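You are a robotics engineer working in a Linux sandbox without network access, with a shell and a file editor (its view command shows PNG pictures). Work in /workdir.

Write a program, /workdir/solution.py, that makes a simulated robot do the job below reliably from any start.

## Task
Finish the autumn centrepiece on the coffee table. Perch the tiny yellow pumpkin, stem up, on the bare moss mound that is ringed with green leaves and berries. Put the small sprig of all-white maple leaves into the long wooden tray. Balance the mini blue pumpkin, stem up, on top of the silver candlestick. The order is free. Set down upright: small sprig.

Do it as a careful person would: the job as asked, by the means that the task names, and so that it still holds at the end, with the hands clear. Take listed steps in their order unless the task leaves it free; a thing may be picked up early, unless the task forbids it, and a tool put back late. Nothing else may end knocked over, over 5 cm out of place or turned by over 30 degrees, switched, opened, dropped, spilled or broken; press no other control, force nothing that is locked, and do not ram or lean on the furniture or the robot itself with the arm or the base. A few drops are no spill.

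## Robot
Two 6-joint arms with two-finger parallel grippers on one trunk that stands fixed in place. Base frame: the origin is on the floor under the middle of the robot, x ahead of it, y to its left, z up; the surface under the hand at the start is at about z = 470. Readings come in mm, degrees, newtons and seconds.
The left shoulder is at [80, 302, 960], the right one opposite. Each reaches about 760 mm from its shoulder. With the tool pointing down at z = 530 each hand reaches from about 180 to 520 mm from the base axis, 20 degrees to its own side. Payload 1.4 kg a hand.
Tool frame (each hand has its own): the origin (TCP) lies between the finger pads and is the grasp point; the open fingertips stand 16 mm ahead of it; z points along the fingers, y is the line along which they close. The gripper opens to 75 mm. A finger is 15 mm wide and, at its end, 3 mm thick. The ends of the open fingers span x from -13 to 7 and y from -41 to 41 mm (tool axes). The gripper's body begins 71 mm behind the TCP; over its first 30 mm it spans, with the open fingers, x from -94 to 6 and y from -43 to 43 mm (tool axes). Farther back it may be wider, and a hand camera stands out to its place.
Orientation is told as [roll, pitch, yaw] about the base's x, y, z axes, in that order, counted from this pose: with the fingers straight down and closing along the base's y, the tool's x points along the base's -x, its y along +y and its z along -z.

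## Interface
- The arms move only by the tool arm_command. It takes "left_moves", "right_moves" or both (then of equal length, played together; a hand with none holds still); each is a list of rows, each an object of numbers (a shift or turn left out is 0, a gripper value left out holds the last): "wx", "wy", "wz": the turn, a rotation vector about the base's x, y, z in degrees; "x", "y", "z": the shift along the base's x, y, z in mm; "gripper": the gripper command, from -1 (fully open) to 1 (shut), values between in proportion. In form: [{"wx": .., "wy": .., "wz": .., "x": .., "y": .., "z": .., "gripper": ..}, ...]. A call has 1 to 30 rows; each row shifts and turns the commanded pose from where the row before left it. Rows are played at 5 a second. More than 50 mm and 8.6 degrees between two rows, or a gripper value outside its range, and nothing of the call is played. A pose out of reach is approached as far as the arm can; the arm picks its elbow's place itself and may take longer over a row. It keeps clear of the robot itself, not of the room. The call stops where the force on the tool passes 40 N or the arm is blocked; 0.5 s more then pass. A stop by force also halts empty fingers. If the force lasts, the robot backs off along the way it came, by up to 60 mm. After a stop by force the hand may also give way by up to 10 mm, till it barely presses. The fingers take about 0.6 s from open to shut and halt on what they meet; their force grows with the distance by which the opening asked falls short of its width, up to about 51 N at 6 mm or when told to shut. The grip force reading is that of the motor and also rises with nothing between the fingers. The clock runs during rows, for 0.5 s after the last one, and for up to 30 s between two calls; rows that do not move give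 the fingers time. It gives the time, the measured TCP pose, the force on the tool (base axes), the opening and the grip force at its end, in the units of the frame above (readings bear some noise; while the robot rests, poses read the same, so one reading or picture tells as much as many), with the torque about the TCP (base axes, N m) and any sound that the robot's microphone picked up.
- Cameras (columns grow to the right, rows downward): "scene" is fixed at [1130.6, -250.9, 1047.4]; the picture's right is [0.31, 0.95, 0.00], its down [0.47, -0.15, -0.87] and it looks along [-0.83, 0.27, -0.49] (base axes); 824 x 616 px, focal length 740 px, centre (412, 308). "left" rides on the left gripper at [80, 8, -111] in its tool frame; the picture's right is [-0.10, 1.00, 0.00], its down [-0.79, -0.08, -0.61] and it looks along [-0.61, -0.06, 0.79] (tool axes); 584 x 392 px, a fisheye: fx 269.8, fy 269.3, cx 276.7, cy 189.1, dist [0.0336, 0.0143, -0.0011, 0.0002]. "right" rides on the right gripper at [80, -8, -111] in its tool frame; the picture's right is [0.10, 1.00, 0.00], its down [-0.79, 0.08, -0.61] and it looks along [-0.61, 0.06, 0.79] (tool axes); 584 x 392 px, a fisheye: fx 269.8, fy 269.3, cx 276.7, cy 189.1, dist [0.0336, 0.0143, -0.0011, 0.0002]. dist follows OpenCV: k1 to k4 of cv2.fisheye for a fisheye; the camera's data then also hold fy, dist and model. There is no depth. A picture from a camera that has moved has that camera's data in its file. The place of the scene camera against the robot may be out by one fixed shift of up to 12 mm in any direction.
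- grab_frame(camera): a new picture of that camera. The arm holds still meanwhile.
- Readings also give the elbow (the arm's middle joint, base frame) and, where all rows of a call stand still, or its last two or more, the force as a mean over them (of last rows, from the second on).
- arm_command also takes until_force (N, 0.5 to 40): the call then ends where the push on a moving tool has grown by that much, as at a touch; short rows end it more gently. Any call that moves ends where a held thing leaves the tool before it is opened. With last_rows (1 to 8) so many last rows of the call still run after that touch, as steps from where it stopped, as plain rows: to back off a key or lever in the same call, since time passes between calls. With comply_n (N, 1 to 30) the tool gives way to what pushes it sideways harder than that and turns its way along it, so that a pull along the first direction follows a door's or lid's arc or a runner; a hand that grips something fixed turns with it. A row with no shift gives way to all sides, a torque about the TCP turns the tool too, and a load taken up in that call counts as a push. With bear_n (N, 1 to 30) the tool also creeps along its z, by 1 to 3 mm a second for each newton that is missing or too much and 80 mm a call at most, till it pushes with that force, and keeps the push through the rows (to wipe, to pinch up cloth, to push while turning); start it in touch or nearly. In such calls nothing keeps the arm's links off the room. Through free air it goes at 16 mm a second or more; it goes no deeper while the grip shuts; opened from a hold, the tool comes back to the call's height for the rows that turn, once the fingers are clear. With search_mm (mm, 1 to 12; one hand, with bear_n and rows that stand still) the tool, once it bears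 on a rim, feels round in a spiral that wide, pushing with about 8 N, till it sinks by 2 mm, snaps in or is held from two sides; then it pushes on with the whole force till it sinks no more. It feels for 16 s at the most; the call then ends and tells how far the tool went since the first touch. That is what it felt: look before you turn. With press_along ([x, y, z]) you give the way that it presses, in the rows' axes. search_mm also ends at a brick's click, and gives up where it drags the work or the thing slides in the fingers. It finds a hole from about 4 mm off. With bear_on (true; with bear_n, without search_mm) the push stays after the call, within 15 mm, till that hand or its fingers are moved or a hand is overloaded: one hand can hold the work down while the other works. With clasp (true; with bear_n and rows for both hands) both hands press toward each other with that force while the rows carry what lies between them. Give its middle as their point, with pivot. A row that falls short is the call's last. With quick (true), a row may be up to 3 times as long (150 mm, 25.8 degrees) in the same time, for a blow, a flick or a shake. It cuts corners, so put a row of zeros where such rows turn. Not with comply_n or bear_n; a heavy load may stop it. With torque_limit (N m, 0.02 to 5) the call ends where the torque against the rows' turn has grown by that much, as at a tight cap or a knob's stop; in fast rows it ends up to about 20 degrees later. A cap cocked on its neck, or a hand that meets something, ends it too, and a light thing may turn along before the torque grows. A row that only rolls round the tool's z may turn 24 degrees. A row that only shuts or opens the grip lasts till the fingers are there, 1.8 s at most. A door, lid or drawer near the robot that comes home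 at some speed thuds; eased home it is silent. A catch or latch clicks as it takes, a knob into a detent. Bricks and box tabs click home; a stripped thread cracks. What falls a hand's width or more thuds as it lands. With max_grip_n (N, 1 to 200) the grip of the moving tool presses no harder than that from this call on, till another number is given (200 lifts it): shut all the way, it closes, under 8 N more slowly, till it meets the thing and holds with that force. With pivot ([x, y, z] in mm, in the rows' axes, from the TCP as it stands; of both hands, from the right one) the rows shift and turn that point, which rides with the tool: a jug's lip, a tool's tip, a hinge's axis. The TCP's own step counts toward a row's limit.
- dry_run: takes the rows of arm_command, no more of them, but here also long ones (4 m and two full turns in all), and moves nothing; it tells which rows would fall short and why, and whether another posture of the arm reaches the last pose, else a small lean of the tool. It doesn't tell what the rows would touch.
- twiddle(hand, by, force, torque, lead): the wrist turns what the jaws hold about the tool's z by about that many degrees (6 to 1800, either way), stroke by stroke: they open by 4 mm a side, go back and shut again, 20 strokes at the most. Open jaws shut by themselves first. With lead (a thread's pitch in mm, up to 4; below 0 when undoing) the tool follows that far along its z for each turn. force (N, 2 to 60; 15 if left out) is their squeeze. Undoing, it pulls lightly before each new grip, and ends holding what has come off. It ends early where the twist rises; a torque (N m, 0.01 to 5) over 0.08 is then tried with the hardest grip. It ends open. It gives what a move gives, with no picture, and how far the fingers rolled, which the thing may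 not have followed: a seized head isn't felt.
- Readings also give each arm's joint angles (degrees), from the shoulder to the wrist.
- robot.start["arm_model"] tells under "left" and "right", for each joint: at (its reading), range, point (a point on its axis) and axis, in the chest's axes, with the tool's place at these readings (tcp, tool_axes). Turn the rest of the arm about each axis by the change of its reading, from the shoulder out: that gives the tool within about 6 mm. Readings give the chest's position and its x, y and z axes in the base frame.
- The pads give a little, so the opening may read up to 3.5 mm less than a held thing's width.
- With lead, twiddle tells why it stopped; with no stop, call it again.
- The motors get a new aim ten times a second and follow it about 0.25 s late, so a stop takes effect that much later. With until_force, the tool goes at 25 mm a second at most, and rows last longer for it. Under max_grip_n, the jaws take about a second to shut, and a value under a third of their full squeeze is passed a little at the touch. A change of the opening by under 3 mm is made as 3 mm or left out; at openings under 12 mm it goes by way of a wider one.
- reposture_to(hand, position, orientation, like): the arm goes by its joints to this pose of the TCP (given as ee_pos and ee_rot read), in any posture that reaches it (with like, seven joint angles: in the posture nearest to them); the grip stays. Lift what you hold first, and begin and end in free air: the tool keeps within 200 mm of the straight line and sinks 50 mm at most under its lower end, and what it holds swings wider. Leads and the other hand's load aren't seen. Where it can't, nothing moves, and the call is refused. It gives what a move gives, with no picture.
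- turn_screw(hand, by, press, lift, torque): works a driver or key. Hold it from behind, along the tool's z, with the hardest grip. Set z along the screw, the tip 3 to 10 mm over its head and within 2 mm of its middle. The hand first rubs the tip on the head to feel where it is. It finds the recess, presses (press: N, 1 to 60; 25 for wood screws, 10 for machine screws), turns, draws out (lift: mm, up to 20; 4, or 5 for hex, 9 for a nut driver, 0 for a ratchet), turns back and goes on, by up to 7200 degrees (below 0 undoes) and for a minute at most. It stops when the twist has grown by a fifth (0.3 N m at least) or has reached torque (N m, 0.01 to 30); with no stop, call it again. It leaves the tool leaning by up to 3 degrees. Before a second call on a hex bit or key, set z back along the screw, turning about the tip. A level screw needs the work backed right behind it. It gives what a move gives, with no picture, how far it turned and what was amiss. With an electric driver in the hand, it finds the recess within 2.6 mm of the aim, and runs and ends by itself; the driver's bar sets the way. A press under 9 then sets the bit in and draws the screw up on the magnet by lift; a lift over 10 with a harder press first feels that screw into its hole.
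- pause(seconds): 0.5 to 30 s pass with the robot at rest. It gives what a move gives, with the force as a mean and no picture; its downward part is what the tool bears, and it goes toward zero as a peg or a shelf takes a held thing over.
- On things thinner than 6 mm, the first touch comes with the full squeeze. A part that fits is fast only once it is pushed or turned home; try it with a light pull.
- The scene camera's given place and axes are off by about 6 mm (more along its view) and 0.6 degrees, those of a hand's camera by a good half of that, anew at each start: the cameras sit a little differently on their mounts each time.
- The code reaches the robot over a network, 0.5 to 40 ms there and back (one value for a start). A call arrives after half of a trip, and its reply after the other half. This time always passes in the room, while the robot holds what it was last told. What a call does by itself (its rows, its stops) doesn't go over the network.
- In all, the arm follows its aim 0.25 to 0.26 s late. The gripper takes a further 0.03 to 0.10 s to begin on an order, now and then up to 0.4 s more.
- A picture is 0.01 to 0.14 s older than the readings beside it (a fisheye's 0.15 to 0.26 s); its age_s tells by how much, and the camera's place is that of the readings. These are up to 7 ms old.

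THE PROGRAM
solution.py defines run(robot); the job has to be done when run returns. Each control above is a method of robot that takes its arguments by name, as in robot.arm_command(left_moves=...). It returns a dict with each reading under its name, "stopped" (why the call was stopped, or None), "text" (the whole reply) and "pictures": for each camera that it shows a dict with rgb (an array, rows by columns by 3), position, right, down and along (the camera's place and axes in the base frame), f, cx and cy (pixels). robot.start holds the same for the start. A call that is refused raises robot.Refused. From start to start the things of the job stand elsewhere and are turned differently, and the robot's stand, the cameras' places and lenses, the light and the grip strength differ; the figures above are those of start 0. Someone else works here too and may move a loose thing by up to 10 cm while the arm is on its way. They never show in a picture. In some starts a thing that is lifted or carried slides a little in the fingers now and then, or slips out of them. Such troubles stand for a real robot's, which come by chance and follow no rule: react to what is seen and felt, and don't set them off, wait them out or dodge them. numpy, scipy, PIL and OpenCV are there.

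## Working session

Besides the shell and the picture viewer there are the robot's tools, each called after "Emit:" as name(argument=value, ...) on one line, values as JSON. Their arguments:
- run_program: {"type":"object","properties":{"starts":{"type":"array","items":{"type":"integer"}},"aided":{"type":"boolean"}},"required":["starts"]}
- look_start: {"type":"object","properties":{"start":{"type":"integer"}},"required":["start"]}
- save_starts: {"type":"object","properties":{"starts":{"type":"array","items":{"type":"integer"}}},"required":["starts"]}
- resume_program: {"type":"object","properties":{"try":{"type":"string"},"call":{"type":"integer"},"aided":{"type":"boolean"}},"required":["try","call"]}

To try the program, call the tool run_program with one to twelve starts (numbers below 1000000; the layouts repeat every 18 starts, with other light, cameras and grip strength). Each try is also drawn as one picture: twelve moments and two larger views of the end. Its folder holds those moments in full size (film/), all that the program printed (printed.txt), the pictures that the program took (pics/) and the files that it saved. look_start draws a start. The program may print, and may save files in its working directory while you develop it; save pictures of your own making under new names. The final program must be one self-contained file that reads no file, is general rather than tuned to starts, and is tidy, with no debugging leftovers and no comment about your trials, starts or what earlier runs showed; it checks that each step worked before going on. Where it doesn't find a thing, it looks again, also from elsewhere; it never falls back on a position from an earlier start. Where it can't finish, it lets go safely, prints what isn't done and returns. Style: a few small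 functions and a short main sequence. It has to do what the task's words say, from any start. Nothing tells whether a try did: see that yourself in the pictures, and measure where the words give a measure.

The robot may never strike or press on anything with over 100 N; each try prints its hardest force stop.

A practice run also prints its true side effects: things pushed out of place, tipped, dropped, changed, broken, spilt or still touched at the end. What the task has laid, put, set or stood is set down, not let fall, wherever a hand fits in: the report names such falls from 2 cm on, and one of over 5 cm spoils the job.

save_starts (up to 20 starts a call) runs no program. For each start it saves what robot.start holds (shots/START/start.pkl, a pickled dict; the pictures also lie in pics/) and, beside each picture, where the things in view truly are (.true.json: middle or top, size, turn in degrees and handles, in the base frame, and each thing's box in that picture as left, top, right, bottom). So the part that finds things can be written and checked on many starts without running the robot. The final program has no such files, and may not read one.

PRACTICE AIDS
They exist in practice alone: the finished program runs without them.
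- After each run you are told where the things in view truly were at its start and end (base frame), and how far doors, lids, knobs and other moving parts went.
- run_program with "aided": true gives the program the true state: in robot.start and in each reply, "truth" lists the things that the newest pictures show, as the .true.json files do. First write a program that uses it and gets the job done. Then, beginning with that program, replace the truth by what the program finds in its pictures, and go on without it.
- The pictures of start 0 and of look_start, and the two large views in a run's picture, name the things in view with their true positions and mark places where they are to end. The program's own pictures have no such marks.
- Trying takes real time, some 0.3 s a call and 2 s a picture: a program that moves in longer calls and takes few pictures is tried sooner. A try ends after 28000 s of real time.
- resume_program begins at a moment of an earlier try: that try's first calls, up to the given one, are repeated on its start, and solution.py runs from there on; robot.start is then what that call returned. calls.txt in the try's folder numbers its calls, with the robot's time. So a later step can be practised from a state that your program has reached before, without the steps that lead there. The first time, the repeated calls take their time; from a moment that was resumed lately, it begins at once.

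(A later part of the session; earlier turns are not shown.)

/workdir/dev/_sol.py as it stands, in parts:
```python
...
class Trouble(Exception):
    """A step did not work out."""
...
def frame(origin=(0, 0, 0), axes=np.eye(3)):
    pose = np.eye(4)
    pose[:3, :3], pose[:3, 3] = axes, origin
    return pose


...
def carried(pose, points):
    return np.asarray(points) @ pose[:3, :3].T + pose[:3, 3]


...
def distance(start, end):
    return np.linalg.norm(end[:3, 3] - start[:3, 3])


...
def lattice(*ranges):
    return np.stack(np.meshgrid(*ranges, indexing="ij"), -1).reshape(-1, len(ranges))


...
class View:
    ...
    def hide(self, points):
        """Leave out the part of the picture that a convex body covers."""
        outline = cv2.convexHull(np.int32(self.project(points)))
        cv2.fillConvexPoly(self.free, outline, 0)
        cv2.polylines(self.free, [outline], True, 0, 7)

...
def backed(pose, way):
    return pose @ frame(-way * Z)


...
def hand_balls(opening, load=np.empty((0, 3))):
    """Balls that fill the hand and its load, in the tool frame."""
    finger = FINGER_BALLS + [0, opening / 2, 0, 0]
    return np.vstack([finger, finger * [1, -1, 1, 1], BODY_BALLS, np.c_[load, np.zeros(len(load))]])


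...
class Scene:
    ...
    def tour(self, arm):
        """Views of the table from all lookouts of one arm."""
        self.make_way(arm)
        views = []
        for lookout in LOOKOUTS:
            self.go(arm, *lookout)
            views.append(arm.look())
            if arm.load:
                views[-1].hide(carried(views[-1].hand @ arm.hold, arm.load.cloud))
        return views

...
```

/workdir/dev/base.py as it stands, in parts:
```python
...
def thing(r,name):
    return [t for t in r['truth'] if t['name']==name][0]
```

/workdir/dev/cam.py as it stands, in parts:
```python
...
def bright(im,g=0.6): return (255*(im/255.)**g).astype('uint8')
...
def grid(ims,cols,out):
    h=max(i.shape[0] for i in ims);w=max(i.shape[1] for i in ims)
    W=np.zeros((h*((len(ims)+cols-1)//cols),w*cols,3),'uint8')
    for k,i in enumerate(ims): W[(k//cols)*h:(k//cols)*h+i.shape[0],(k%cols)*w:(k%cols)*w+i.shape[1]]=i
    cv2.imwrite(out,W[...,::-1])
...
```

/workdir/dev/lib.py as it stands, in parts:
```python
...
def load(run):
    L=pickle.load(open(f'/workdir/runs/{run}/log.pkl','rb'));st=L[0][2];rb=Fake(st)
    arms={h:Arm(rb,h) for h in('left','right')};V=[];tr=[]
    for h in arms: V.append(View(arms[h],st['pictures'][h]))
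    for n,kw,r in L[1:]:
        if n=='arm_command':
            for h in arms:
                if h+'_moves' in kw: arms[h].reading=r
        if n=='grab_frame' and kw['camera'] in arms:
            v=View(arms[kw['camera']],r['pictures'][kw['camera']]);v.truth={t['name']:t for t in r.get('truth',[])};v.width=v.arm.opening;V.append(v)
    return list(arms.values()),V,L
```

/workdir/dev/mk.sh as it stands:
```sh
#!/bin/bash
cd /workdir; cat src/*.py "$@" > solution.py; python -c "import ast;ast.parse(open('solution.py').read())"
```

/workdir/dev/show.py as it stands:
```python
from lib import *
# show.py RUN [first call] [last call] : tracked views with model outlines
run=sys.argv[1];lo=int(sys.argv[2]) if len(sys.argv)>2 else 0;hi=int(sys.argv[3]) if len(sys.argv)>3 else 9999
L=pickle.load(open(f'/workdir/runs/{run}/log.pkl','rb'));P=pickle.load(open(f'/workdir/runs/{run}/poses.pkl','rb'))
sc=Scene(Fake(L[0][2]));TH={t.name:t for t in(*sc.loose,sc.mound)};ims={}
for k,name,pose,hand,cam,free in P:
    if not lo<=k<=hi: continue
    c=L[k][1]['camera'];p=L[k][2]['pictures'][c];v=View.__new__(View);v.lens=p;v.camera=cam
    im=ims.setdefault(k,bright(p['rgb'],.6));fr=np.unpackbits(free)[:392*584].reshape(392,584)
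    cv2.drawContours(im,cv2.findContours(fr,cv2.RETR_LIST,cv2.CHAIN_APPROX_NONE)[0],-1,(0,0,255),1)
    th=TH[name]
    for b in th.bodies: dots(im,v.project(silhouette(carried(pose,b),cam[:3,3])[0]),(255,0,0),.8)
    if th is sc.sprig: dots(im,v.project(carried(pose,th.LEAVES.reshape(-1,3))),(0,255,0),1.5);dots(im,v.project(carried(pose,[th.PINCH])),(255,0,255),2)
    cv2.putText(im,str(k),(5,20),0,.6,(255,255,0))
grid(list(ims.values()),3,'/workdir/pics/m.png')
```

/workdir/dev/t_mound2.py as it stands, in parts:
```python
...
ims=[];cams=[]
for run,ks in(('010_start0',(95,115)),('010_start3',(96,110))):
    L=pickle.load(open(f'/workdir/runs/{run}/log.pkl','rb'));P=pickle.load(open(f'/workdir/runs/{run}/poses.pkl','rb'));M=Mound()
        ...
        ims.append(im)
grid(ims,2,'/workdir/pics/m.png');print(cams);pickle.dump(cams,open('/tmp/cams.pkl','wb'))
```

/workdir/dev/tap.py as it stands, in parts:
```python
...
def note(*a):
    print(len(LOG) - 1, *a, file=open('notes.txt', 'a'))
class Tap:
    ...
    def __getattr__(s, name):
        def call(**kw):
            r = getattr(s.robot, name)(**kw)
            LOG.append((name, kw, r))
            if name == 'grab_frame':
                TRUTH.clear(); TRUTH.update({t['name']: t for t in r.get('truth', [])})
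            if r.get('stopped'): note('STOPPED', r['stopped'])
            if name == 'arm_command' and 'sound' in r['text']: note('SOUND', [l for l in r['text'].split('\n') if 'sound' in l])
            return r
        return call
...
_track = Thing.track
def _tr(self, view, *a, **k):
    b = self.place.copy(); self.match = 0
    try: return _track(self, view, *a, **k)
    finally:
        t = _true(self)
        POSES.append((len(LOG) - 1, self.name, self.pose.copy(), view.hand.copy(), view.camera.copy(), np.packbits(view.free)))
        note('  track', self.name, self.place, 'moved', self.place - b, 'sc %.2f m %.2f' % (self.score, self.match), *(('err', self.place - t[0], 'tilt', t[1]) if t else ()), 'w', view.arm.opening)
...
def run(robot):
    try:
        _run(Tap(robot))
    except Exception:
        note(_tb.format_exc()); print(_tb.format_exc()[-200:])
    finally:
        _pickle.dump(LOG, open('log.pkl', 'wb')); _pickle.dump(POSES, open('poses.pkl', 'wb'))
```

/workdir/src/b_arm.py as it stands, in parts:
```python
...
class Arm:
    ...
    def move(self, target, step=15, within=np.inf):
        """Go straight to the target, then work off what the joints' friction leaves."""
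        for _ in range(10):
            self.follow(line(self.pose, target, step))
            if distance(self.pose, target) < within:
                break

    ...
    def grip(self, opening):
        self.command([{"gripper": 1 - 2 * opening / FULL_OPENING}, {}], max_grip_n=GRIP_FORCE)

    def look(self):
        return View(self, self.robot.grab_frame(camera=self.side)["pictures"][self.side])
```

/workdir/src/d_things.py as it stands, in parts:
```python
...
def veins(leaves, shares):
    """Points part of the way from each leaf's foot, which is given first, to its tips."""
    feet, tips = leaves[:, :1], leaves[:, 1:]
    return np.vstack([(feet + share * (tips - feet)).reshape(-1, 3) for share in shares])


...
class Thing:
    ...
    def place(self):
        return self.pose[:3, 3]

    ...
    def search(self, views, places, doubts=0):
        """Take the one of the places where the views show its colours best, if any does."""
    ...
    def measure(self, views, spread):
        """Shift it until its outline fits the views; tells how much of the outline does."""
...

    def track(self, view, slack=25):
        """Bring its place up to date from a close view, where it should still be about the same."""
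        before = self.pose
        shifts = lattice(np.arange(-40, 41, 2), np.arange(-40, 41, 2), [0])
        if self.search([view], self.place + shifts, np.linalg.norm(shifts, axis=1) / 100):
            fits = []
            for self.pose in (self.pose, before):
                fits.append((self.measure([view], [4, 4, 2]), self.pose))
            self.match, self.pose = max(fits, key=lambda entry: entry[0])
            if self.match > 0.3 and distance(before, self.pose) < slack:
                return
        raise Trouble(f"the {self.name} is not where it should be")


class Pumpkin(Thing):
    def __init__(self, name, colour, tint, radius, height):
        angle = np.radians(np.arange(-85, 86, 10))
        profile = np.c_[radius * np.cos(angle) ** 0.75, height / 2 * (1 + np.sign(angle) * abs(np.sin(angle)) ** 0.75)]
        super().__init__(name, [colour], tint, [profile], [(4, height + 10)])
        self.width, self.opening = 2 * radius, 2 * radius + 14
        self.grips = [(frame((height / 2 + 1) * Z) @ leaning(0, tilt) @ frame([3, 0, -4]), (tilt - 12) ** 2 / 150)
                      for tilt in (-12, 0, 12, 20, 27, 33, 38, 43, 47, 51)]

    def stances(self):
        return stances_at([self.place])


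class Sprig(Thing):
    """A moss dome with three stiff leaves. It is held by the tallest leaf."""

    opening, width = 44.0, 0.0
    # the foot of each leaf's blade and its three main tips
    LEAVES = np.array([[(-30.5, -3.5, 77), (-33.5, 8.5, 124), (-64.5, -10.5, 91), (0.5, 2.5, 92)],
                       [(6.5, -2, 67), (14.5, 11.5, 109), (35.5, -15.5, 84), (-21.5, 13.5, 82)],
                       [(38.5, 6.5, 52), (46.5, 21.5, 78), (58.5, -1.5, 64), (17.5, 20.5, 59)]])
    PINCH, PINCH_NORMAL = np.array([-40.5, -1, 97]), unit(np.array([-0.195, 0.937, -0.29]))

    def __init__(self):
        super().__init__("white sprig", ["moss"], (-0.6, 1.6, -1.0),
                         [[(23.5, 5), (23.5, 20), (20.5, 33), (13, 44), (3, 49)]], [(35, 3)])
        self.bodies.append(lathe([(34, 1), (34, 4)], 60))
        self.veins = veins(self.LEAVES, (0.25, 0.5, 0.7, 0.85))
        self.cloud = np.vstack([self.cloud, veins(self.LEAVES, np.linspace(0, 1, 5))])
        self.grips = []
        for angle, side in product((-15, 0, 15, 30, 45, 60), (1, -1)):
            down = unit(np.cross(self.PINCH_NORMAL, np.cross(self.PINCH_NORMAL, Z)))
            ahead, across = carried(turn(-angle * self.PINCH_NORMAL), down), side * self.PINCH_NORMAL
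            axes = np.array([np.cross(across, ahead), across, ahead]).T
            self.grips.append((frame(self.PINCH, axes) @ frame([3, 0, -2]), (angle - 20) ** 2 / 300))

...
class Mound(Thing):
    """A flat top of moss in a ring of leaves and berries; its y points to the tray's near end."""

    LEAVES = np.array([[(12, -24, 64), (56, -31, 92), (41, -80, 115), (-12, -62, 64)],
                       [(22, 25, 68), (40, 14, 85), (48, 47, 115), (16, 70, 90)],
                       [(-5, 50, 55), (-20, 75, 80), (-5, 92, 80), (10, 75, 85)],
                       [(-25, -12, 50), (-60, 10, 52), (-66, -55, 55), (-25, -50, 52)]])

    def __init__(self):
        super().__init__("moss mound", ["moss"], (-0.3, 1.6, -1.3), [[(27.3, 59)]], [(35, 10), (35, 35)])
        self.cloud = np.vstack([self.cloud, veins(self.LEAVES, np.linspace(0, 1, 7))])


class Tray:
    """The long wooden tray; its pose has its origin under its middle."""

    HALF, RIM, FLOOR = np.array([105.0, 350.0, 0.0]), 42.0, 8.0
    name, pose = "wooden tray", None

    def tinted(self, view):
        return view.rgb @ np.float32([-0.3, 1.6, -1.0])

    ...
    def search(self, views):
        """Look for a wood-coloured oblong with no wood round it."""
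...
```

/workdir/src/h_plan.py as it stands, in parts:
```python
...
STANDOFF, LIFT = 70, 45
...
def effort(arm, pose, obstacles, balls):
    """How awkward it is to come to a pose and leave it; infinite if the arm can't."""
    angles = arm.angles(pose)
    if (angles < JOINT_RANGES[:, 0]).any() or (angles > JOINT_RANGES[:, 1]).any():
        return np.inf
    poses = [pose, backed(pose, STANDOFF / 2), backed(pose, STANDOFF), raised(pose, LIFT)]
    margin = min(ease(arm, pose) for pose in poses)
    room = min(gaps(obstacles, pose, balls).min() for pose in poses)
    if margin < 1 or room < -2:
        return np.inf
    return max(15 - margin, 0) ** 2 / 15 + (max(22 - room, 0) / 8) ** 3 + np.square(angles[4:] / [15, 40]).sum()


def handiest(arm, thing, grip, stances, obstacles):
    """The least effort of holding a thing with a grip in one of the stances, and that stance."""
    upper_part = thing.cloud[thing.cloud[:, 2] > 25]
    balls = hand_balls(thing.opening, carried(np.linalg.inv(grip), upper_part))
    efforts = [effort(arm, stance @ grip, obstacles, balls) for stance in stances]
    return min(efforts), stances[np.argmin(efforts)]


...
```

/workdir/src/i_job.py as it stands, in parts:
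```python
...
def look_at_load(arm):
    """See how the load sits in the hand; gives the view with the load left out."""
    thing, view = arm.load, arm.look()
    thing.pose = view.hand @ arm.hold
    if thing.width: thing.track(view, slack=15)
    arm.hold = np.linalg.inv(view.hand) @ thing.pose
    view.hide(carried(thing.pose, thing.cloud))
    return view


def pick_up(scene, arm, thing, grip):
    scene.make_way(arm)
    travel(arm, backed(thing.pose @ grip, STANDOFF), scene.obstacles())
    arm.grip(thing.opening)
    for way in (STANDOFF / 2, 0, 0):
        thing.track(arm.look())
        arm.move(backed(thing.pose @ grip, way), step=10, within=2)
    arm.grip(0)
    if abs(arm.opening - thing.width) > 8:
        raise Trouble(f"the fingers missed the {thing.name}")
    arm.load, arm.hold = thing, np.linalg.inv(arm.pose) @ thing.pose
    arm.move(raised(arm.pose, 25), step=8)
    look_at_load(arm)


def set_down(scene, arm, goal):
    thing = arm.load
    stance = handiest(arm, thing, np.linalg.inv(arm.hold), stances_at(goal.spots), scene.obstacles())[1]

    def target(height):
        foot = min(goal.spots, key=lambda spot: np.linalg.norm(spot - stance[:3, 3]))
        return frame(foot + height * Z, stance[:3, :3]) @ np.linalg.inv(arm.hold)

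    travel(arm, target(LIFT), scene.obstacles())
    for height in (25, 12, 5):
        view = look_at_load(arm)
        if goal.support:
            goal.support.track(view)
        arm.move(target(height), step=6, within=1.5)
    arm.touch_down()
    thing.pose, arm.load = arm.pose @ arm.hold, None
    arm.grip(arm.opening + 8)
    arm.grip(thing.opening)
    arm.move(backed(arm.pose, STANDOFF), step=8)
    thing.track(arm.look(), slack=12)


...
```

```bash
cd /workdir/dev && python - <<'E'
from lib import *
ims=[]
for run,c in(('010_start0','right'),('010_start3','left')):
    L=pickle.load(open(f'/workdir/runs/{run}/log.pkl','rb'));ks=[k for k,l in enumerate(L) if l[0]=='grab_frame' and k>41][2:8]
    for k in ks[:2]+ks[2:3]+ks[4:]:
        im=cv2.resize(bright(L[k][2]['pictures'][c]['rgb'],.5)[0:260,190:390],None,fx=1.7,fy=1.7,interpolation=cv2.INTER_CUBIC);cv2.putText(im,str(k),(5,20),0,.6,(255,255,0));ims.append(im)
    print([(k,l[2][c+'_width'],l[2][c+'_grasp_force']) for k,l in enumerate(L) if l[0]=='arm_command' and 50<k<60])
grid(ims,5,'/workdir/pics/m.png')
E
```

```text
[(51, 45.2, 0.1), (53, 45.2, 0.1), (54, 2.3, 16.3), (55, 1.9, 14.4), (57, 1.9, 14.5), (58, 1.9, 14.3), (59, 1.9, 14.9)]
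[(51, 2.4, 15.9), (52, 2.0, 14.5), (54, 2.0, 14.8), (55, 2.0, 14.3), (56, 2.0, 14.4), (58, 2.0, 14.6), (59, 2.0, 14.7)]
```

View /workdir/pics/m.png

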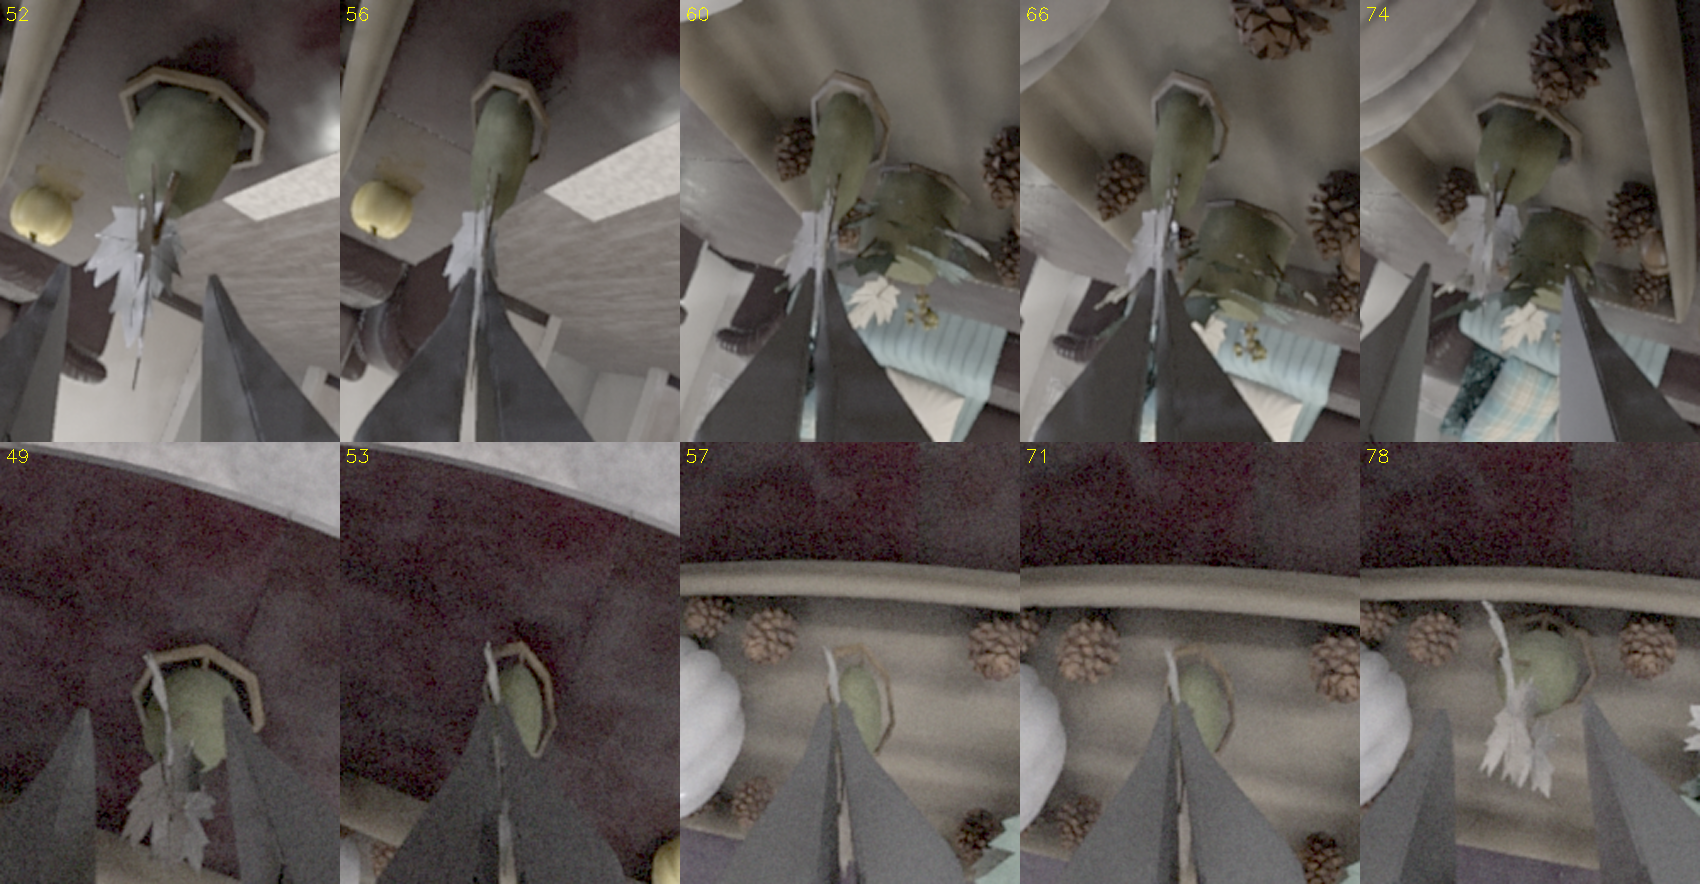

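```bash
cd /workdir && python - <<'E'
p='src/d_things.py';s=open(p).read()
a=s.index('    def track(self');b=s.index('class Pumpkin')
s=s[:a]+'''    def track(self, views, slack=25):
        """Bring its place up to date from close views; in the newest it should be about the same."""
        before = self.pose
        shifts = lattice(np.arange(-40, 41, 2), np.arange(-40, 41, 2), [0])
        if self.search(views[-1:], self.place + shifts, np.linalg.norm(shifts, axis=1) / 100):
            fits = []
            for self.pose in (self.pose, before):
                self.measure(views, [4, 4, 3])
                fits.append((self.measure(views[-1:], [0.2, 0.2, 0.2]), self.pose))
            self.match, self.pose = max(fits, key=lambda entry: entry[0])
            if self.match > 0.3 and distance(before, self.pose) < slack:
                return
        self.pose = before
        raise Trouble(f"the {self.name} is not where it should be")


'''+s[b:]
s=s.replace('''class Pumpkin(Thing):
''','''class Pumpkin(Thing):
    squash, overhang = 1.0, np.empty((0, 3))

''')
s=s.replace("frame([3, 0, -4]), (tilt","frame([2, 0, -6]), (tilt")
s=s.replace("    opening, width = 44.0, 0.0\n","    opening, width, squash = 44.0, 2.0, 0.52\n")
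s=s.replace("        self.cloud = np.vstack([self.cloud, veins(self.LEAVES, np.linspace(0, 1, 5))])\n","        self.overhang = self.cloud = np.vstack([self.cloud, veins(self.LEAVES, np.linspace(0, 1, 5))])\n")
a=s.index('    LEAVES = np.array([[(12, -24');b=s.index('class Tray:')
s=s[:a]+'''    LEAVES = np.array([[(9, -33, 77), (64, -18, 80), (33, -77, 120), (-19, -68, 98)],
                       [(9, -33, 77), (40, -10, 68), (-16, -36, 74), (-21, -52, 83)],
                       [(22, 25, 70), (40, 14, 85), (48, 47, 115), (16, 70, 90)],
                       [(-5, 50, 55), (-20, 75, 80), (-5, 92, 80), (10, 75, 85)],
                       [(-26, -14, 55), (-45, 10, 52), (-60, -28, 68), (-25, -45, 52)]])

    def __init__(self):
        super().__init__("moss mound", ["moss"], (-0.3, 1.6, -1.3), [[(27.3, 59)]], [(35, 10), (35, 35)])
        self.cloud = np.vstack([self.cloud, veins(self.LEAVES, np.linspace(0, 1, 7))])
        self.height = 66.0


'''+s[b:]
open(p,'w').write(s)
p='src/h_plan.py';s=open(p).read()
s=s.replace('''    upper_part = thing.cloud[thing.cloud[:, 2] > 25]
    balls = hand_balls(thing.opening, carried(np.linalg.inv(grip), upper_part))''','''    balls = hand_balls(thing.width + RELEASE, carried(np.linalg.inv(grip), thing.overhang))''')
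s=s.replace("balls = hand_balls(thing.width + RELEASE,","balls = hand_balls(thing.opening,")
s=s.replace("room < -2","room < -6").replace("(max(22 - room, 0) / 8) ** 3","(max(22 - room, 0) / 9) ** 3").replace("[15, 40]","[15, 28]")
open(p,'w').write(s)
p='src/i_job.py';s=open(p).read()
s=s.replace('''    thing.pose = view.hand @ arm.hold
    if thing.width: thing.track(view, slack=15)
    arm.hold = np.linalg.inv(view.hand) @ thing.pose
    view.hide(carried(thing.pose, thing.cloud))
''','''    squeeze = view.hand @ np.diag([1, thing.squash, 1, 1])
    thing.pose = squeeze @ arm.hold
    thing.track([view], slack=15)
    view.hide(carried(thing.pose, thing.cloud))
    arm.hold = np.linalg.inv(squeeze) @ thing.pose
    thing.pose = view.hand @ arm.hold
''')
s=s.replace('''    for way in (STANDOFF / 2, 0, 0):
        thing.track(arm.look())
''','''    views = []
    for way in (STANDOFF / 2, 0, 0):
        views.append(arm.look())
        thing.track(views)
''')
s=s.replace('''    for height in (25, 12, 5):
        view = look_at_load(arm)
        if goal.support:
            goal.support.track(view)
''','''    views = []
    for height in (25, 12, 5):
        views.append(look_at_load(arm))
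        if goal.support:
            goal.support.track(views)
''')
s=s.replace('''    arm.grip(arm.opening + 8)
    arm.grip(thing.opening)
    arm.move(backed(arm.pose, STANDOFF), step=8)
    thing.track(arm.look(), slack=12)
''','''    arm.grip(arm.opening + 7)
    if goal.support is not scene.mound:
        arm.grip(thing.opening)
    arm.move(backed(arm.pose, STANDOFF), step=8)
    thing.track([arm.look()], slack=12)
''')
open(p,'w').write(s)
p='dev/tap.py';s=open(p).read()
s=s.replace('''def _tr(self, view, *a, **k):
    b = self.place.copy(); self.match = 0
    try: return _track(self, view, *a, **k)''','''def _tr(self, views, *a, **k):
    b = self.place.copy(); self.match = 0; view = views[-1]
    try: return _track(self, views, *a, **k)''')
s=s.replace("if name == 'arm_command' and 'sound' in r['text']: note('SOUND', [l for l in r['text'].split('\\n') if 'sound' in l])","if name == 'arm_command' and ('sound' in r['text'] or 'hear' in r['text']): note('SOUND', [l for l in r['text'].split('\\n') if 'sound' in l or 'hear' in l])")
s=s.replace("note(_tb.format_exc()); print(_tb.format_exc()[-200:])","note(_tb.format_exc()[-600:].replace('\\n', ' | ')); print(_tb.format_exc().split('\\n')[-2])")
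open(p,'w').write(s)
E
dev/mk.sh dev/tap.py
```

```text
(no output)
```

Emit:
run_program(starts=[1,2,4,5,6,7,8,9], aided=true)

```text
start 1: the program ran to its end; ended at 164 s after 115 calls; force stops 0; side effects: none; picture: runs/011_start1/film.png
truly, at the start (base frame, mm): tiny yellow pumpkin middle [307.0, 287.0, 494.0], turned -11.0 degrees; moss mound with leaves and berries middle [579.0, 272.0, 538.0], turned -90.0 degrees; white leaf pick middle [388.0, 111.0, 530.0], turned -97.0 degrees; centre tray top [581.0, -12.0, 478.0], turned -90.0 degrees; mini pumpkin middle [411.0, -27.0, 500.0], turned 39.0 degrees; candlestick middle [347.0, -208.0, 540.0], turned 23.0 degrees; large acorn middle [500.0, 242.0, 491.0], turned 53.0 degrees; pine cone middle [512.0, 188.0, 502.0], turned -90.0 degrees; small mint pumpkin middle [579.0, -145.0, 567.0], turned -90.0 degrees; pine cone middle [511.0, 301.0, 502.0], turned 160.0 degrees; pearl pumpkin middle [569.0, -22.0, 548.0], turned -90.0 degrees; pine cone middle [501.0, -56.0, 497.0], turned -40.0 degrees; pine cone middle [512.0, -97.0, 502.0], turned 10.0 degrees; pine cone middle [502.0, 17.0, 499.0], turned -90.0 degrees; pine cone middle [515.0, 58.0, 502.0], turned -40.0 degrees; pine cone middle [515.0, -197.0, 502.0], turned 60.0 degrees
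truly, at the end (base frame, mm): tiny yellow pumpkin middle [587.0, 264.0, 568.0], turned -18.0 degrees; moss mound with leaves and berries middle [579.0, 272.0, 538.0], turned -90.0 degrees; white leaf pick middle [565.0, 131.0, 538.0], turned -17.0 degrees; centre tray top [581.0, -12.0, 478.0], turned -90.0 degrees; mini pumpkin middle [411.0, -27.0, 500.0], turned 39.0 degrees; candlestick middle [347.0, -208.0, 540.0], turned 23.0 degrees; pine cone middle [511.0, 301.0, 502.0], turned 160.0 degrees; large acorn middle [500.0, 242.0, 491.0], turned 53.0 degrees; pine cone middle [512.0, 188.0, 502.0], turned -90.0 degrees; pine cone middle [656.0, 305.0, 502.0], turned 50.0 degrees; pine cone middle [655.0, 198.0, 502.0], turned 0.0 degrees; pine cone middle [515.0, 58.0, 502.0], turned -40.0 degrees; pine cone middle [502.0, 17.0, 499.0], turned -90.0 degrees; pine cone middle [656.0, 24.0, 502.0], turned 100.0 degrees; pearl pumpkin middle [569.0, -22.0, 548.0], turned -90.0 degrees; centrepiece tray middle [581.0, -12.0, 492.0], turned -90.0 degrees
white sprig left 4 True 8 7 8.3
yellow pumpkin left 3 True 13 1 12.6
<run_path>.Trouble: the yellow pumpkin is not where it should be

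start 2: the program ran to its end; ended at 78 s after 44 calls; force stops 0; side effects: none; picture: runs/011_start2/film.png
truly, at the start (base frame, mm): tiny yellow pumpkin middle [456.0, 236.0, 494.0], turned -114.0 degrees; moss mound with leaves and berries middle [579.0, 108.0, 538.0], turned -90.0 degrees; white leaf pick middle [358.0, -64.0, 530.0], turned -35.0 degrees; centre tray top [581.0, -176.0, 478.0], turned -90.0 degrees; mini pumpkin middle [422.0, -177.0, 500.0], turned -101.0 degrees; candlestick middle [332.0, -339.0, 540.0], turned 20.0 degrees; small mint pumpkin middle [579.0, -309.0, 567.0], turned -90.0 degrees; pine cone middle [512.0, -262.0, 502.0], turned 10.0 degrees; pine cone middle [515.0, -361.0, 502.0], turned 60.0 degrees; pearl pumpkin middle [569.0, -187.0, 548.0], turned -90.0 degrees; pine cone middle [501.0, -220.0, 497.0], turned -40.0 degrees; low moss mound with white leaves middle [589.0, -307.0, 541.0], turned -90.0 degrees; large acorn middle [504.0, -423.0, 491.0], turned 127.0 degrees; large acorn middle [500.0, 78.0, 491.0], turned 53.0 degrees; pine cone middle [502.0, -147.0, 499.0], turned -90.0 degrees; pine cone middle [512.0, 24.0, 502.0], turned -90.0 degrees
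truly, at the end (base frame, mm): tiny yellow pumpkin middle [456.0, 236.0, 494.0], turned -114.0 degrees; moss mound with leaves and berries middle [579.0, 108.0, 538.0], turned -90.0 degrees; white leaf pick middle [312.0, -128.0, 530.0], turned -34.0 degrees; centre tray top [581.0, -176.0, 478.0], turned -90.0 degrees; mini pumpkin middle [422.0, -177.0, 500.0], turned -101.0 degrees; candlestick middle [332.0, -339.0, 540.0], turned 20.0 degrees; pine cone middle [512.0, 24.0, 502.0], turned -90.0 degrees; large acorn middle [500.0, 78.0, 491.0], turned 53.0 degrees; pine cone middle [515.0, -106.0, 502.0], turned -40.0 degrees; pine cone middle [502.0, -147.0, 499.0], turned -90.0 degrees; pine cone middle [511.0, 137.0, 502.0], turned 160.0 degrees; pine cone middle [501.0, -220.0, 497.0], turned -40.0 degrees; pearl pumpkin middle [569.0, -187.0, 548.0], turned -90.0 degrees; pine cone middle [512.0, -262.0, 502.0], turned 10.0 degrees; centrepiece tray middle [581.0, -176.0, 492.0], turned -90.0 degrees; large acorn middle [504.0, -423.0, 491.0], turned 127.0 degrees
white sprig left 6 True 3 2 3.2
<run_path>.Trouble: the white sprig is not where it should be

start 4: the program ran to its end; ended at 84 s after 46 calls; force stops 0; side effects: none; picture: runs/011_start4/film.png
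truly, at the start (base frame, mm): tiny yellow pumpkin middle [396.0, 319.0, 494.0], turned 39.0 degrees; moss mound with leaves and berries middle [615.0, 219.0, 538.0], turned -90.0 degrees; white leaf pick middle [421.0, 130.0, 530.0], turned 140.0 degrees; mini pumpkin middle [384.0, -27.0, 500.0], turned -66.0 degrees; candlestick middle [409.0, -269.0, 540.0], turned -23.0 degrees; pine cone middle [547.0, 248.0, 502.0], turned 160.0 degrees; pine cone middle [537.0, -109.0, 497.0], turned -40.0 degrees; small mint pumpkin middle [615.0, -198.0, 567.0], turned -90.0 degrees; pine cone middle [548.0, -151.0, 502.0], turned 10.0 degrees; pine cone middle [538.0, -36.0, 499.0], turned -90.0 degrees; pearl pumpkin middle [605.0, -76.0, 548.0], turned -90.0 degrees; large acorn middle [536.0, 189.0, 491.0], turned 53.0 degrees; pine cone middle [551.0, 5.0, 502.0], turned -40.0 degrees; pine cone middle [551.0, -250.0, 502.0], turned 60.0 degrees; pine cone middle [548.0, 135.0, 502.0], turned -90.0 degrees; low moss mound with white leaves middle [625.0, -196.0, 541.0], turned -90.0 degrees
truly, at the end (base frame, mm): tiny yellow pumpkin middle [396.0, 319.0, 494.0], turned 39.0 degrees; moss mound with leaves and berries middle [615.0, 219.0, 538.0], turned -90.0 degrees; white leaf pick middle [425.0, 193.0, 530.0], turned 147.0 degrees; mini pumpkin middle [384.0, -27.0, 500.0], turned -66.0 degrees; candlestick middle [409.0, -269.0, 540.0], turned -23.0 degrees; pine cone middle [548.0, 135.0, 502.0], turned -90.0 degrees; large acorn middle [536.0, 189.0, 491.0], turned 53.0 degrees; pine cone middle [551.0, 5.0, 502.0], turned -40.0 degrees; pine cone middle [538.0, -36.0, 499.0], turned -90.0 degrees; pine cone middle [547.0, 248.0, 502.0], turned 160.0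 degrees; pearl pumpkin middle [605.0, -76.0, 548.0], turned -90.0 degrees; pine cone middle [537.0, -109.0, 497.0], turned -40.0 degrees; centrepiece tray middle [617.0, -65.0, 492.0], turned -90.0 degrees; pine cone middle [691.0, 145.0, 502.0], turned 0.0 degrees; pine cone middle [548.0, -151.0, 502.0], turned 10.0 degrees; pine cone middle [692.0, -29.0, 502.0], turned 100.0 degrees
white sprig right 1 True 17 10 16.9
<run_path>.Trouble: the white sprig is not where it should be

start 5: the program ran to its end; ended at 72 s after 42 calls; force stops 0; side effects: none; picture: runs/011_start5/film.png
truly, at the start (base frame, mm): tiny yellow pumpkin middle [356.0, -103.0, 494.0], turned 88.0 degrees; moss mound with leaves and berries middle [529.0, 32.0, 538.0], turned -90.0 degrees; white leaf pick middle [252.0, -124.0, 530.0], turned 0.0 degrees; mini pumpkin middle [294.0, -264.0, 500.0], turned -86.0 degrees; candlestick middle [302.0, -459.0, 540.0], turned -40.0 degrees; large acorn middle [450.0, 2.0, 491.0], turned 53.0 degrees; pine cone middle [462.0, -52.0, 502.0], turned -90.0 degrees; pine cone middle [461.0, 61.0, 502.0], turned 160.0 degrees; small mint pumpkin middle [529.0, -385.0, 567.0], turned -90.0 degrees; pine cone middle [451.0, -296.0, 497.0], turned -40.0 degrees; pine cone middle [462.0, -337.0, 502.0], turned 10.0 degrees; pine cone middle [452.0, -223.0, 499.0], turned -90.0 degrees; pearl pumpkin middle [519.0, -262.0, 548.0], turned -90.0 degrees; pine cone middle [465.0, -437.0, 502.0], turned 60.0 degrees; pine cone middle [465.0, -182.0, 502.0], turned -40.0 degrees; large acorn middle [454.0, -499.0, 491.0], turned 127.0 degrees
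truly, at the end (base frame, mm): tiny yellow pumpkin middle [356.0, -103.0, 494.0], turned 88.0 degrees; moss mound with leaves and berries middle [529.0, 32.0, 538.0], turned -90.0 degrees; white leaf pick middle [252.0, -124.0, 530.0], turned 0.0 degrees; centre tray top [531.0, -252.0, 478.0], turned -90.0 degrees; mini pumpkin middle [294.0, -264.0, 500.0], turned -86.0 degrees; candlestick middle [302.0, -459.0, 540.0], turned -40.0 degrees; large acorn middle [454.0, -499.0, 491.0], turned 127.0 degrees; pine cone middle [465.0, -437.0, 502.0], turned 60.0 degrees; small mint pumpkin middle [529.0, -385.0, 567.0], turned -90.0 degrees; pine cone middle [470.0, -557.0, 502.0], turned 110.0 degrees; pine cone middle [462.0, -337.0, 502.0], turned 10.0 degrees; pine cone middle [451.0, -296.0, 497.0], turned -40.0 degrees; low moss mound with white leaves middle [539.0, -383.0, 541.0], turned -90.0 degrees; pearl pumpkin middle [519.0, -262.0, 548.0], turned -90.0 degrees; pine cone middle [452.0, -223.0, 499.0], turned -90.0 degrees; pine cone middle [605.0, -442.0, 502.0], turned -100.0 degrees
white sprig right 2 True 18 16 17.6
<run_path>.Trouble: there is no free way for the right arm

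start 6: the program ran to its end; ended at 136 s after 92 calls; force stops 0; side effects: none; picture: runs/011_start6/film.png
truly, at the start (base frame, mm): tiny yellow pumpkin middle [366.0, 237.0, 494.0], turned -132.0 degrees; moss mound with leaves and berries middle [634.0, 169.0, 538.0], turned -90.0 degrees; white leaf pick middle [337.0, 71.0, 530.0], turned 116.0 degrees; centre tray top [636.0, -115.0, 478.0], turned -90.0 degrees; mini pumpkin middle [456.0, -82.0, 500.0], turned -38.0 degrees; candlestick middle [333.0, -184.0, 540.0], turned 118.0 degrees; pine cone middle [556.0, -159.0, 497.0], turned -40.0 degrees; pine cone middle [567.0, -201.0, 502.0], turned 10.0 degrees; pine cone middle [557.0, -86.0, 499.0], turned -90.0 degrees; small mint pumpkin middle [634.0, -248.0, 567.0], turned -90.0 degrees; pearl pumpkin middle [624.0, -126.0, 548.0], turned -90.0 degrees; pine cone middle [570.0, -45.0, 502.0], turned -40.0 degrees; pine cone middle [570.0, -300.0, 502.0], turned 60.0 degrees; large acorn middle [559.0, -362.0, 491.0], turned 127.0 degrees; low moss mound with white leaves middle [644.0, -246.0, 541.0], turned -90.0 degrees; large acorn middle [555.0, 139.0, 491.0], turned 53.0 degrees
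truly, at the end (base frame, mm): tiny yellow pumpkin middle [366.0, 237.0, 494.0], turned -132.0 degrees; moss mound with leaves and berries middle [634.0, 169.0, 538.0], turned -90.0 degrees; white leaf pick middle [602.0, -367.0, 538.0], turned 6.0 degrees; centre tray top [636.0, -115.0, 478.0], turned -90.0 degrees; mini pumpkin middle [456.0, -82.0, 500.0], turned -38.0 degrees; candlestick middle [333.0, -184.0, 540.0], turned 118.0 degrees; large acorn middle [559.0, -362.0, 491.0], turned 127.0 degrees; pine cone middle [570.0, -300.0, 502.0], turned 60.0 degrees; pine cone middle [575.0, -420.0, 502.0], turned 110.0 degrees; small mint pumpkin middle [634.0, -248.0, 567.0], turned -90.0 degrees; low moss mound with white leaves middle [644.0, -246.0, 541.0], turned -90.0 degrees; pine cone middle [567.0, -201.0, 502.0], turned 10.0 degrees; pine cone middle [710.0, -305.0, 502.0], turned -100.0 degrees; pine cone middle [703.0, -425.0, 502.0], turned -50.0 degrees; pine cone middle [556.0, -159.0, 497.0], turned -40.0 degrees; pearl pumpkin middle [624.0, -126.0, 548.0], turned -90.0 degrees
white sprig right 4 True 9 8 9.0
<run_path>.Trouble: the white sprig is not where it should be

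start 7: the program ran to its end; ended at 178 s after 123 calls; force stops 0; side effects: none; picture: runs/011_start7/film.png
truly, at the start (base frame, mm): tiny yellow pumpkin middle [429.0, 336.0, 494.0], turned -94.0 degrees; moss mound with leaves and berries middle [629.0, 308.0, 538.0], turned -90.0 degrees; white leaf pick middle [338.0, 189.0, 530.0], turned 86.0 degrees; mini pumpkin middle [362.0, 38.0, 500.0], turned -19.0 degrees; candlestick middle [433.0, -166.0, 540.0], turned -115.0 degrees; large acorn middle [550.0, 278.0, 491.0], turned 53.0 degrees; pine cone middle [562.0, 224.0, 502.0], turned -90.0 degrees; pine cone middle [561.0, 337.0, 502.0], turned 160.0 degrees; small mint pumpkin middle [629.0, -109.0, 567.0], turned -90.0 degrees; pine cone middle [562.0, -61.0, 502.0], turned 10.0 degrees; pine cone middle [551.0, -20.0, 497.0], turned -40.0 degrees; pine cone middle [565.0, 94.0, 502.0], turned -40.0 degrees; pine cone middle [565.0, -161.0, 502.0], turned 60.0 degrees; pearl pumpkin middle [619.0, 14.0, 548.0], turned -90.0 degrees; pine cone middle [552.0, 53.0, 499.0], turned -90.0 degrees; large acorn middle [554.0, -223.0, 491.0], turned 127.0 degrees
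truly, at the end (base frame, mm): tiny yellow pumpkin middle [636.0, 300.0, 568.0], turned -128.0 degrees; moss mound with leaves and berries middle [629.0, 308.0, 538.0], turned -90.0 degrees; white leaf pick middle [618.0, -223.0, 538.0], turned 17.0 degrees; centre tray top [631.0, 24.0, 478.0], turned -90.0 degrees; mini pumpkin middle [362.0, 38.0, 500.0], turned -19.0 degrees; candlestick middle [433.0, -166.0, 540.0], turned -115.0 degrees; pine cone middle [561.0, 337.0, 502.0], turned 160.0 degrees; large acorn middle [550.0, 278.0, 491.0], turned 53.0 degrees; pine cone middle [562.0, 224.0, 502.0], turned -90.0 degrees; pine cone middle [706.0, 341.0, 502.0], turned 50.0 degrees; pine cone middle [705.0, 234.0, 502.0], turned 0.0 degrees; pine cone middle [565.0, 94.0, 502.0], turned -40.0 degrees; pine cone middle [552.0, 53.0, 499.0], turned -90.0 degrees; pine cone middle [706.0, 60.0, 502.0], turned 100.0 degrees; pearl pumpkin middle [619.0, 14.0, 548.0], turned -90.0 degrees; centrepiece tray middle [631.0, 24.0, 492.0], turned -90.0 degrees
white sprig right 4 True 3 2 3.2
yellow pumpkin left 5 True 15 2 15.0
<run_path>.Trouble: the yellow pumpkin is not where it should be

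start 8: the program ran to its end; ended at 180 s after 124 calls; force stops 0; side effects: none; picture: runs/011_start8/film.png
truly, at the start (base frame, mm): tiny yellow pumpkin middle [365.0, 165.0, 494.0], turned -44.0 degrees; moss mound with leaves and berries middle [529.0, 29.0, 538.0], turned -90.0 degrees; white leaf pick middle [346.0, -132.0, 530.0], turned -106.0 degrees; centre tray top [531.0, -255.0, 478.0], turned -90.0 degrees; mini pumpkin middle [369.0, -263.0, 500.0], turned 58.0 degrees; candlestick middle [247.0, -286.0, 540.0], turned -164.0 degrees; small mint pumpkin middle [529.0, -388.0, 567.0], turned -90.0 degrees; pine cone middle [461.0, 58.0, 502.0], turned 160.0 degrees; pine cone middle [462.0, -341.0, 502.0], turned 10.0 degrees; pearl pumpkin middle [519.0, -266.0, 548.0], turned -90.0 degrees; large acorn middle [450.0, -1.0, 491.0], turned 53.0 degrees; pine cone middle [465.0, -440.0, 502.0], turned 60.0 degrees; pine cone middle [451.0, -299.0, 497.0], turned -40.0 degrees; low moss mound with white leaves middle [539.0, -386.0, 541.0], turned -90.0 degrees; pine cone middle [462.0, -55.0, 502.0], turned -90.0 degrees; large acorn middle [454.0, -502.0, 491.0], turned 127.0 degrees
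truly, at the end (base frame, mm): tiny yellow pumpkin middle [536.0, 20.0, 568.0], turned -52.0 degrees; moss mound with leaves and berries middle [529.0, 28.0, 538.0], turned -90.0 degrees; white leaf pick middle [519.0, -91.0, 538.0], turned 136.0 degrees; centre tray top [531.0, -255.0, 478.0], turned -90.0 degrees; mini pumpkin middle [369.0, -263.0, 500.0], turned 58.0 degrees; candlestick middle [247.0, -286.0, 540.0], turned -164.0 degrees; pine cone middle [461.0, 58.0, 502.0], turned 160.0 degrees; large acorn middle [450.0, -1.0, 491.0], turned 53.0 degrees; pine cone middle [462.0, -55.0, 502.0], turned -90.0 degrees; pine cone middle [606.0, 62.0, 502.0], turned 50.0 degrees; pine cone middle [605.0, -45.0, 502.0], turned 0.0 degrees; pine cone middle [465.0, -185.0, 502.0], turned -40.0 degrees; pine cone middle [452.0, -226.0, 499.0], turned -90.0 degrees; pine cone middle [606.0, -219.0, 502.0], turned 100.0 degrees; pearl pumpkin middle [519.0, -266.0, 548.0], turned -90.0 degrees; centrepiece tray middle [531.0, -255.0, 492.0], turned -90.0 degrees
white sprig right 3 True 10 4 9.5
yellow pumpkin left 4 True 10 1 10.4
<run_path>.Trouble: the yellow pumpkin is not where it should be

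start 9: the program ran to its end; ended at 136 s after 84 calls; force stops 0; side effects: none; picture: runs/011_start9/film.png
truly, at the start (base frame, mm): tiny yellow pumpkin middle [383.0, 289.0, 494.0], turned 144.0 degrees; moss mound with leaves and berries middle [679.0, 218.0, 538.0], turned -90.0 degrees; white leaf pick middle [416.0, 172.0, 530.0], turned 92.0 degrees; mini pumpkin middle [408.0, 32.0, 500.0], turned 140.0 degrees; candlestick middle [388.0, -247.0, 540.0], turned -126.0 degrees; pine cone middle [611.0, 247.0, 502.0], turned 160.0 degrees; large acorn middle [600.0, 188.0, 491.0], turned 53.0 degrees; pine cone middle [601.0, -110.0, 497.0], turned -40.0 degrees
truly, at the end (base frame, mm): tiny yellow pumpkin middle [395.0, 223.0, 494.0], turned 143.0 degrees; moss mound with leaves and berries middle [679.0, 218.0, 538.0], turned -90.0 degrees; white leaf pick middle [695.0, -315.0, 538.0], turned 3.0 degrees; mini pumpkin middle [408.0, 32.0, 500.0], turned 140.0 degrees; candlestick middle [388.0, -247.0, 540.0], turned -126.0 degrees; pine cone middle [611.0, 247.0, 502.0], turned 160.0 degrees; large acorn middle [600.0, 188.0, 491.0], turned 53.0 degrees; pine cone middle [612.0, 134.0, 502.0], turned -90.0 degrees; pine cone middle [756.0, 251.0, 502.0], turned 50.0 degrees; pine cone middle [615.0, 4.0, 502.0], turned -40.0 degrees
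white sprig right 8 True 17 8 17.0
yellow pumpkin left 9 True 34 14 34.1
<run_path>.Trouble: the yellow pumpkin is not where it should be
```

```bash
cd /workdir; for s in 1 7 8; do echo == $s; grep -A12 'set_down left' runs/011_start$s/notes.txt | tail -12 | grep -v 'Traceback\|File' | cut -c1-150; done; echo == 6; tail -12 runs/011_start6/notes.txt | cut -c1-150|grep -v File; cd dev; python show.py 011_start1 100; cp ../pics/m.png ../pics/a.png; python show.py 011_start6 75; python - <<'E'
import cv2,numpy as np
a=cv2.imread('../pics/a.png');b=cv2.imread('../pics/m.png');print(a.shape,b.shape);cv2.imwrite('../pics/m.png',np.vstack([a[-392:],b[-392:]]))
E
```

```text
== 1
96 > set_down left
100   track yellow pumpkin [581.3 259.5 593.8] moved [ 0.3 -0.3 -0.2] sc 0.64 m 1.00 err [ 4.3 -7.5 -0.2] tilt 1 w 49.4
100   track moss mound [585.3 258.  486.4] moved [ 1.9 -1.1  4.4] sc 0.85 m 0.77 err [ 0.3 -6.   8.4] tilt 0 w 49.4
102   track yellow pumpkin [586.5 258.9 577.6] moved [-0.1  0.1 -0. ] sc 0.62 m 0.96 err [ 4.5 -8.1 -0.4] tilt 1 w 49.4
102   track moss mound [584.7 259.  486.6] moved [-0.6  1.   0.2] sc 0.85 m 0.62 err [-0.3 -5.   8.6] tilt 0 w 49.4
105   track yellow pumpkin [585.4 258.8 564.4] moved [ 0.1 -0.  -0.1] sc 0.62 m 0.96 err [ 4.4 -8.2 -0.6] tilt 1 w 49.4
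105   track moss mound [584.6 258.6 486.2] moved [-0.1 -0.4 -0.5] sc 0.81 m 0.70 err [-0.4 -5.4  8.2] tilt 0 w 49.4
111 > touch_down left
112   sank [ 9.2 -0.2  2.7 -0.1 -1.3  0.1] foot [594.  258.2 558.9] [-0.1, 0.0, 0.5] [-3.6 87.4 39.1 22.1 -8.6 24.9]
115   track yellow pumpkin [594.  258.2 558.9] moved [0. 0. 0.] sc 0.57 m 0.97 err [ 7.  -5.8 14.9] tilt 0 w 56.4
115 TROUBLE set_down the yellow pumpkin is not where it should be
== 7
98 > set_down left
102   track yellow pumpkin [626.7 309.1 589.7] moved [-0.   0.1  0. ] sc 0.68 m 0.92 err [-4.3  8.1  0.7] tilt 1 w 49.7
102   track moss mound [633.4 306.1 483.2] moved [ 3.8 -3.   3.3] sc 0.84 m 0.78 err [-1.6  6.1  5.2] tilt 0 w 49.7
108   track yellow pumpkin [633.9 305.5 574.7] moved [-0.  -0.1  0. ] sc 0.67 m 0.96 err [-4.1  8.5  0.7] tilt 1 w 49.7
108   track moss mound [633.  307.1 483.7] moved [-0.3  0.9  0.6] sc 0.80 m 0.72 err [-2.   7.1  5.7] tilt 0 w 49.7
112   track yellow pumpkin [633.3 307.6 561.1] moved [ 0.   0.1 -0. ] sc 0.67 m 0.96 err [-3.7 10.6  1.1] tilt 1 w 49.7
112   track moss mound [630.8 310.  484.8] moved [-2.2  2.9  1.1] sc 0.75 m 0.74 err [-4.2 10.   6.8] tilt 0 w 49.7
119 > touch_down left
120   sank [ 5.5  0.5  0.5  0.1 -0.9 -0. ] foot [637.3 310.7 556.4] [-9.8, -1.7, 5.6] [  4.2  91.3  34.   13.2 -17.8  29.9]
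123   track yellow pumpkin [637.3 310.7 556.4] moved [0. 0. 0.] sc 0.52 m 1.00 err [ 1.3 10.7 12.4] tilt 0 w 56.7
123 TROUBLE set_down the yellow pumpkin is not where it should be
== 8
94 > set_down left
98   track yellow pumpkin [530.7  28.  589.8] moved [-0.5  0.7  0.5] sc 0.56 m 0.83 err [-4.3  4.  -0.2] tilt 1 w 49.6
98   track moss mound [528.3  25.8 483. ] moved [-4.   0.3  2.6] sc 0.85 m 0.65 err [-6.7  4.8  5. ] tilt 0 w 49.6
107   track yellow pumpkin [529.5  24.6 572.9] moved [ 1.1 -1.  -0.5] sc 0.57 m 0.88 err [-2.5  2.6 -1.1] tilt 0 w 49.6
107   track moss mound [525.9  27.4 485.9] moved [-2.4  1.6  2.9] sc 0.83 m 0.69 err [-9.1  6.4  7.9] tilt 0 w 49.6
111   track yellow pumpkin [526.1  27.7 564.1] moved [ 0.2 -0.1 -0.2] sc 0.58 m 0.96 err [-1.9  3.7 -0.9] tilt 0 w 49.6
111   track moss mound [525.2  28.3 486.3] moved [-0.7  0.9  0.3] sc 0.78 m 0.72 err [-9.8  7.3  8.3] tilt 0 w 49.6
120 > touch_down left
121   sank [10.  -5.7  6.4 -0.8 -1.2  0.1] foot [535.6  22.1 563.1] [-3.9, 1.4, 2.8] [-30.4  83.6  50.    5.8  -0.1   0.1]
124   track yellow pumpkin [535.6  22.1 563.1] moved [0. 0. 0.] sc 0.44 m 0.88 err [-0.4  2.1 19.1] tilt 0 w 56.6
124 TROUBLE set_down the yellow pumpkin is not where it should be
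== 6
49   track white sprig [337.6  72.7 470.2] moved [ 0.5  0.4 -0.9] sc 0.49 m 0.88 err [ 2.7 -3.9  0.2] tilt 0 w 45.1
56   track white sprig [337.7  73.4 470.2] moved [0.2 0.7 0. ] sc 0.48 m 0.76 err [ 2.9 -3.2  0.2] tilt 0 w 45.1
60   track white sprig [344.2  77.4 491.1] moved [-0.9  1.6  1.4] sc 0.57 m 0.89 err [10.3  2.8  5.1] tilt 2 w 2.2
60 > set_down right
64   track white sprig [ 630.1 -383.   520.1] moved [ 7.2 -1.9 -4.1] sc 0.58 m 0.54 err [  6.1 -16.5   2.1] tilt 3 w 2.2
72   track white sprig [ 624.  -378.7  501.4] moved [ 2.8  0.7 -2.5] sc 0.59 m 0.54 err [ 10.  -14.2   0.4] tilt 3 w 2.2
82   track white sprig [ 623.6 -380.7  487.9] moved [ 1.5 -0.6 -2.8] sc 0.61 m 0.61 err [ 11.6 -15.3  -3.1] tilt 3 w 2.2
87 > touch_down right
88   sank [-0.7  0.2 -8.4  0.1  0.1  0. ] foot [ 618.  -370.5  475.1] [-6.5, -0.6, 3.4] [ -2.4  82.7  49.4  15.2 -12.3 -18.3]
92   track white sprig [ 618.  -370.5  475.1] moved [0. 0. 0.] sc 0.37 m 0.61 err [10.  -3.6 -2.9] tilt 0 w 44.2
92 TROUBLE set_down the white sprig is not where it should be
(784, 1752, 3) (392, 1752, 3)
```

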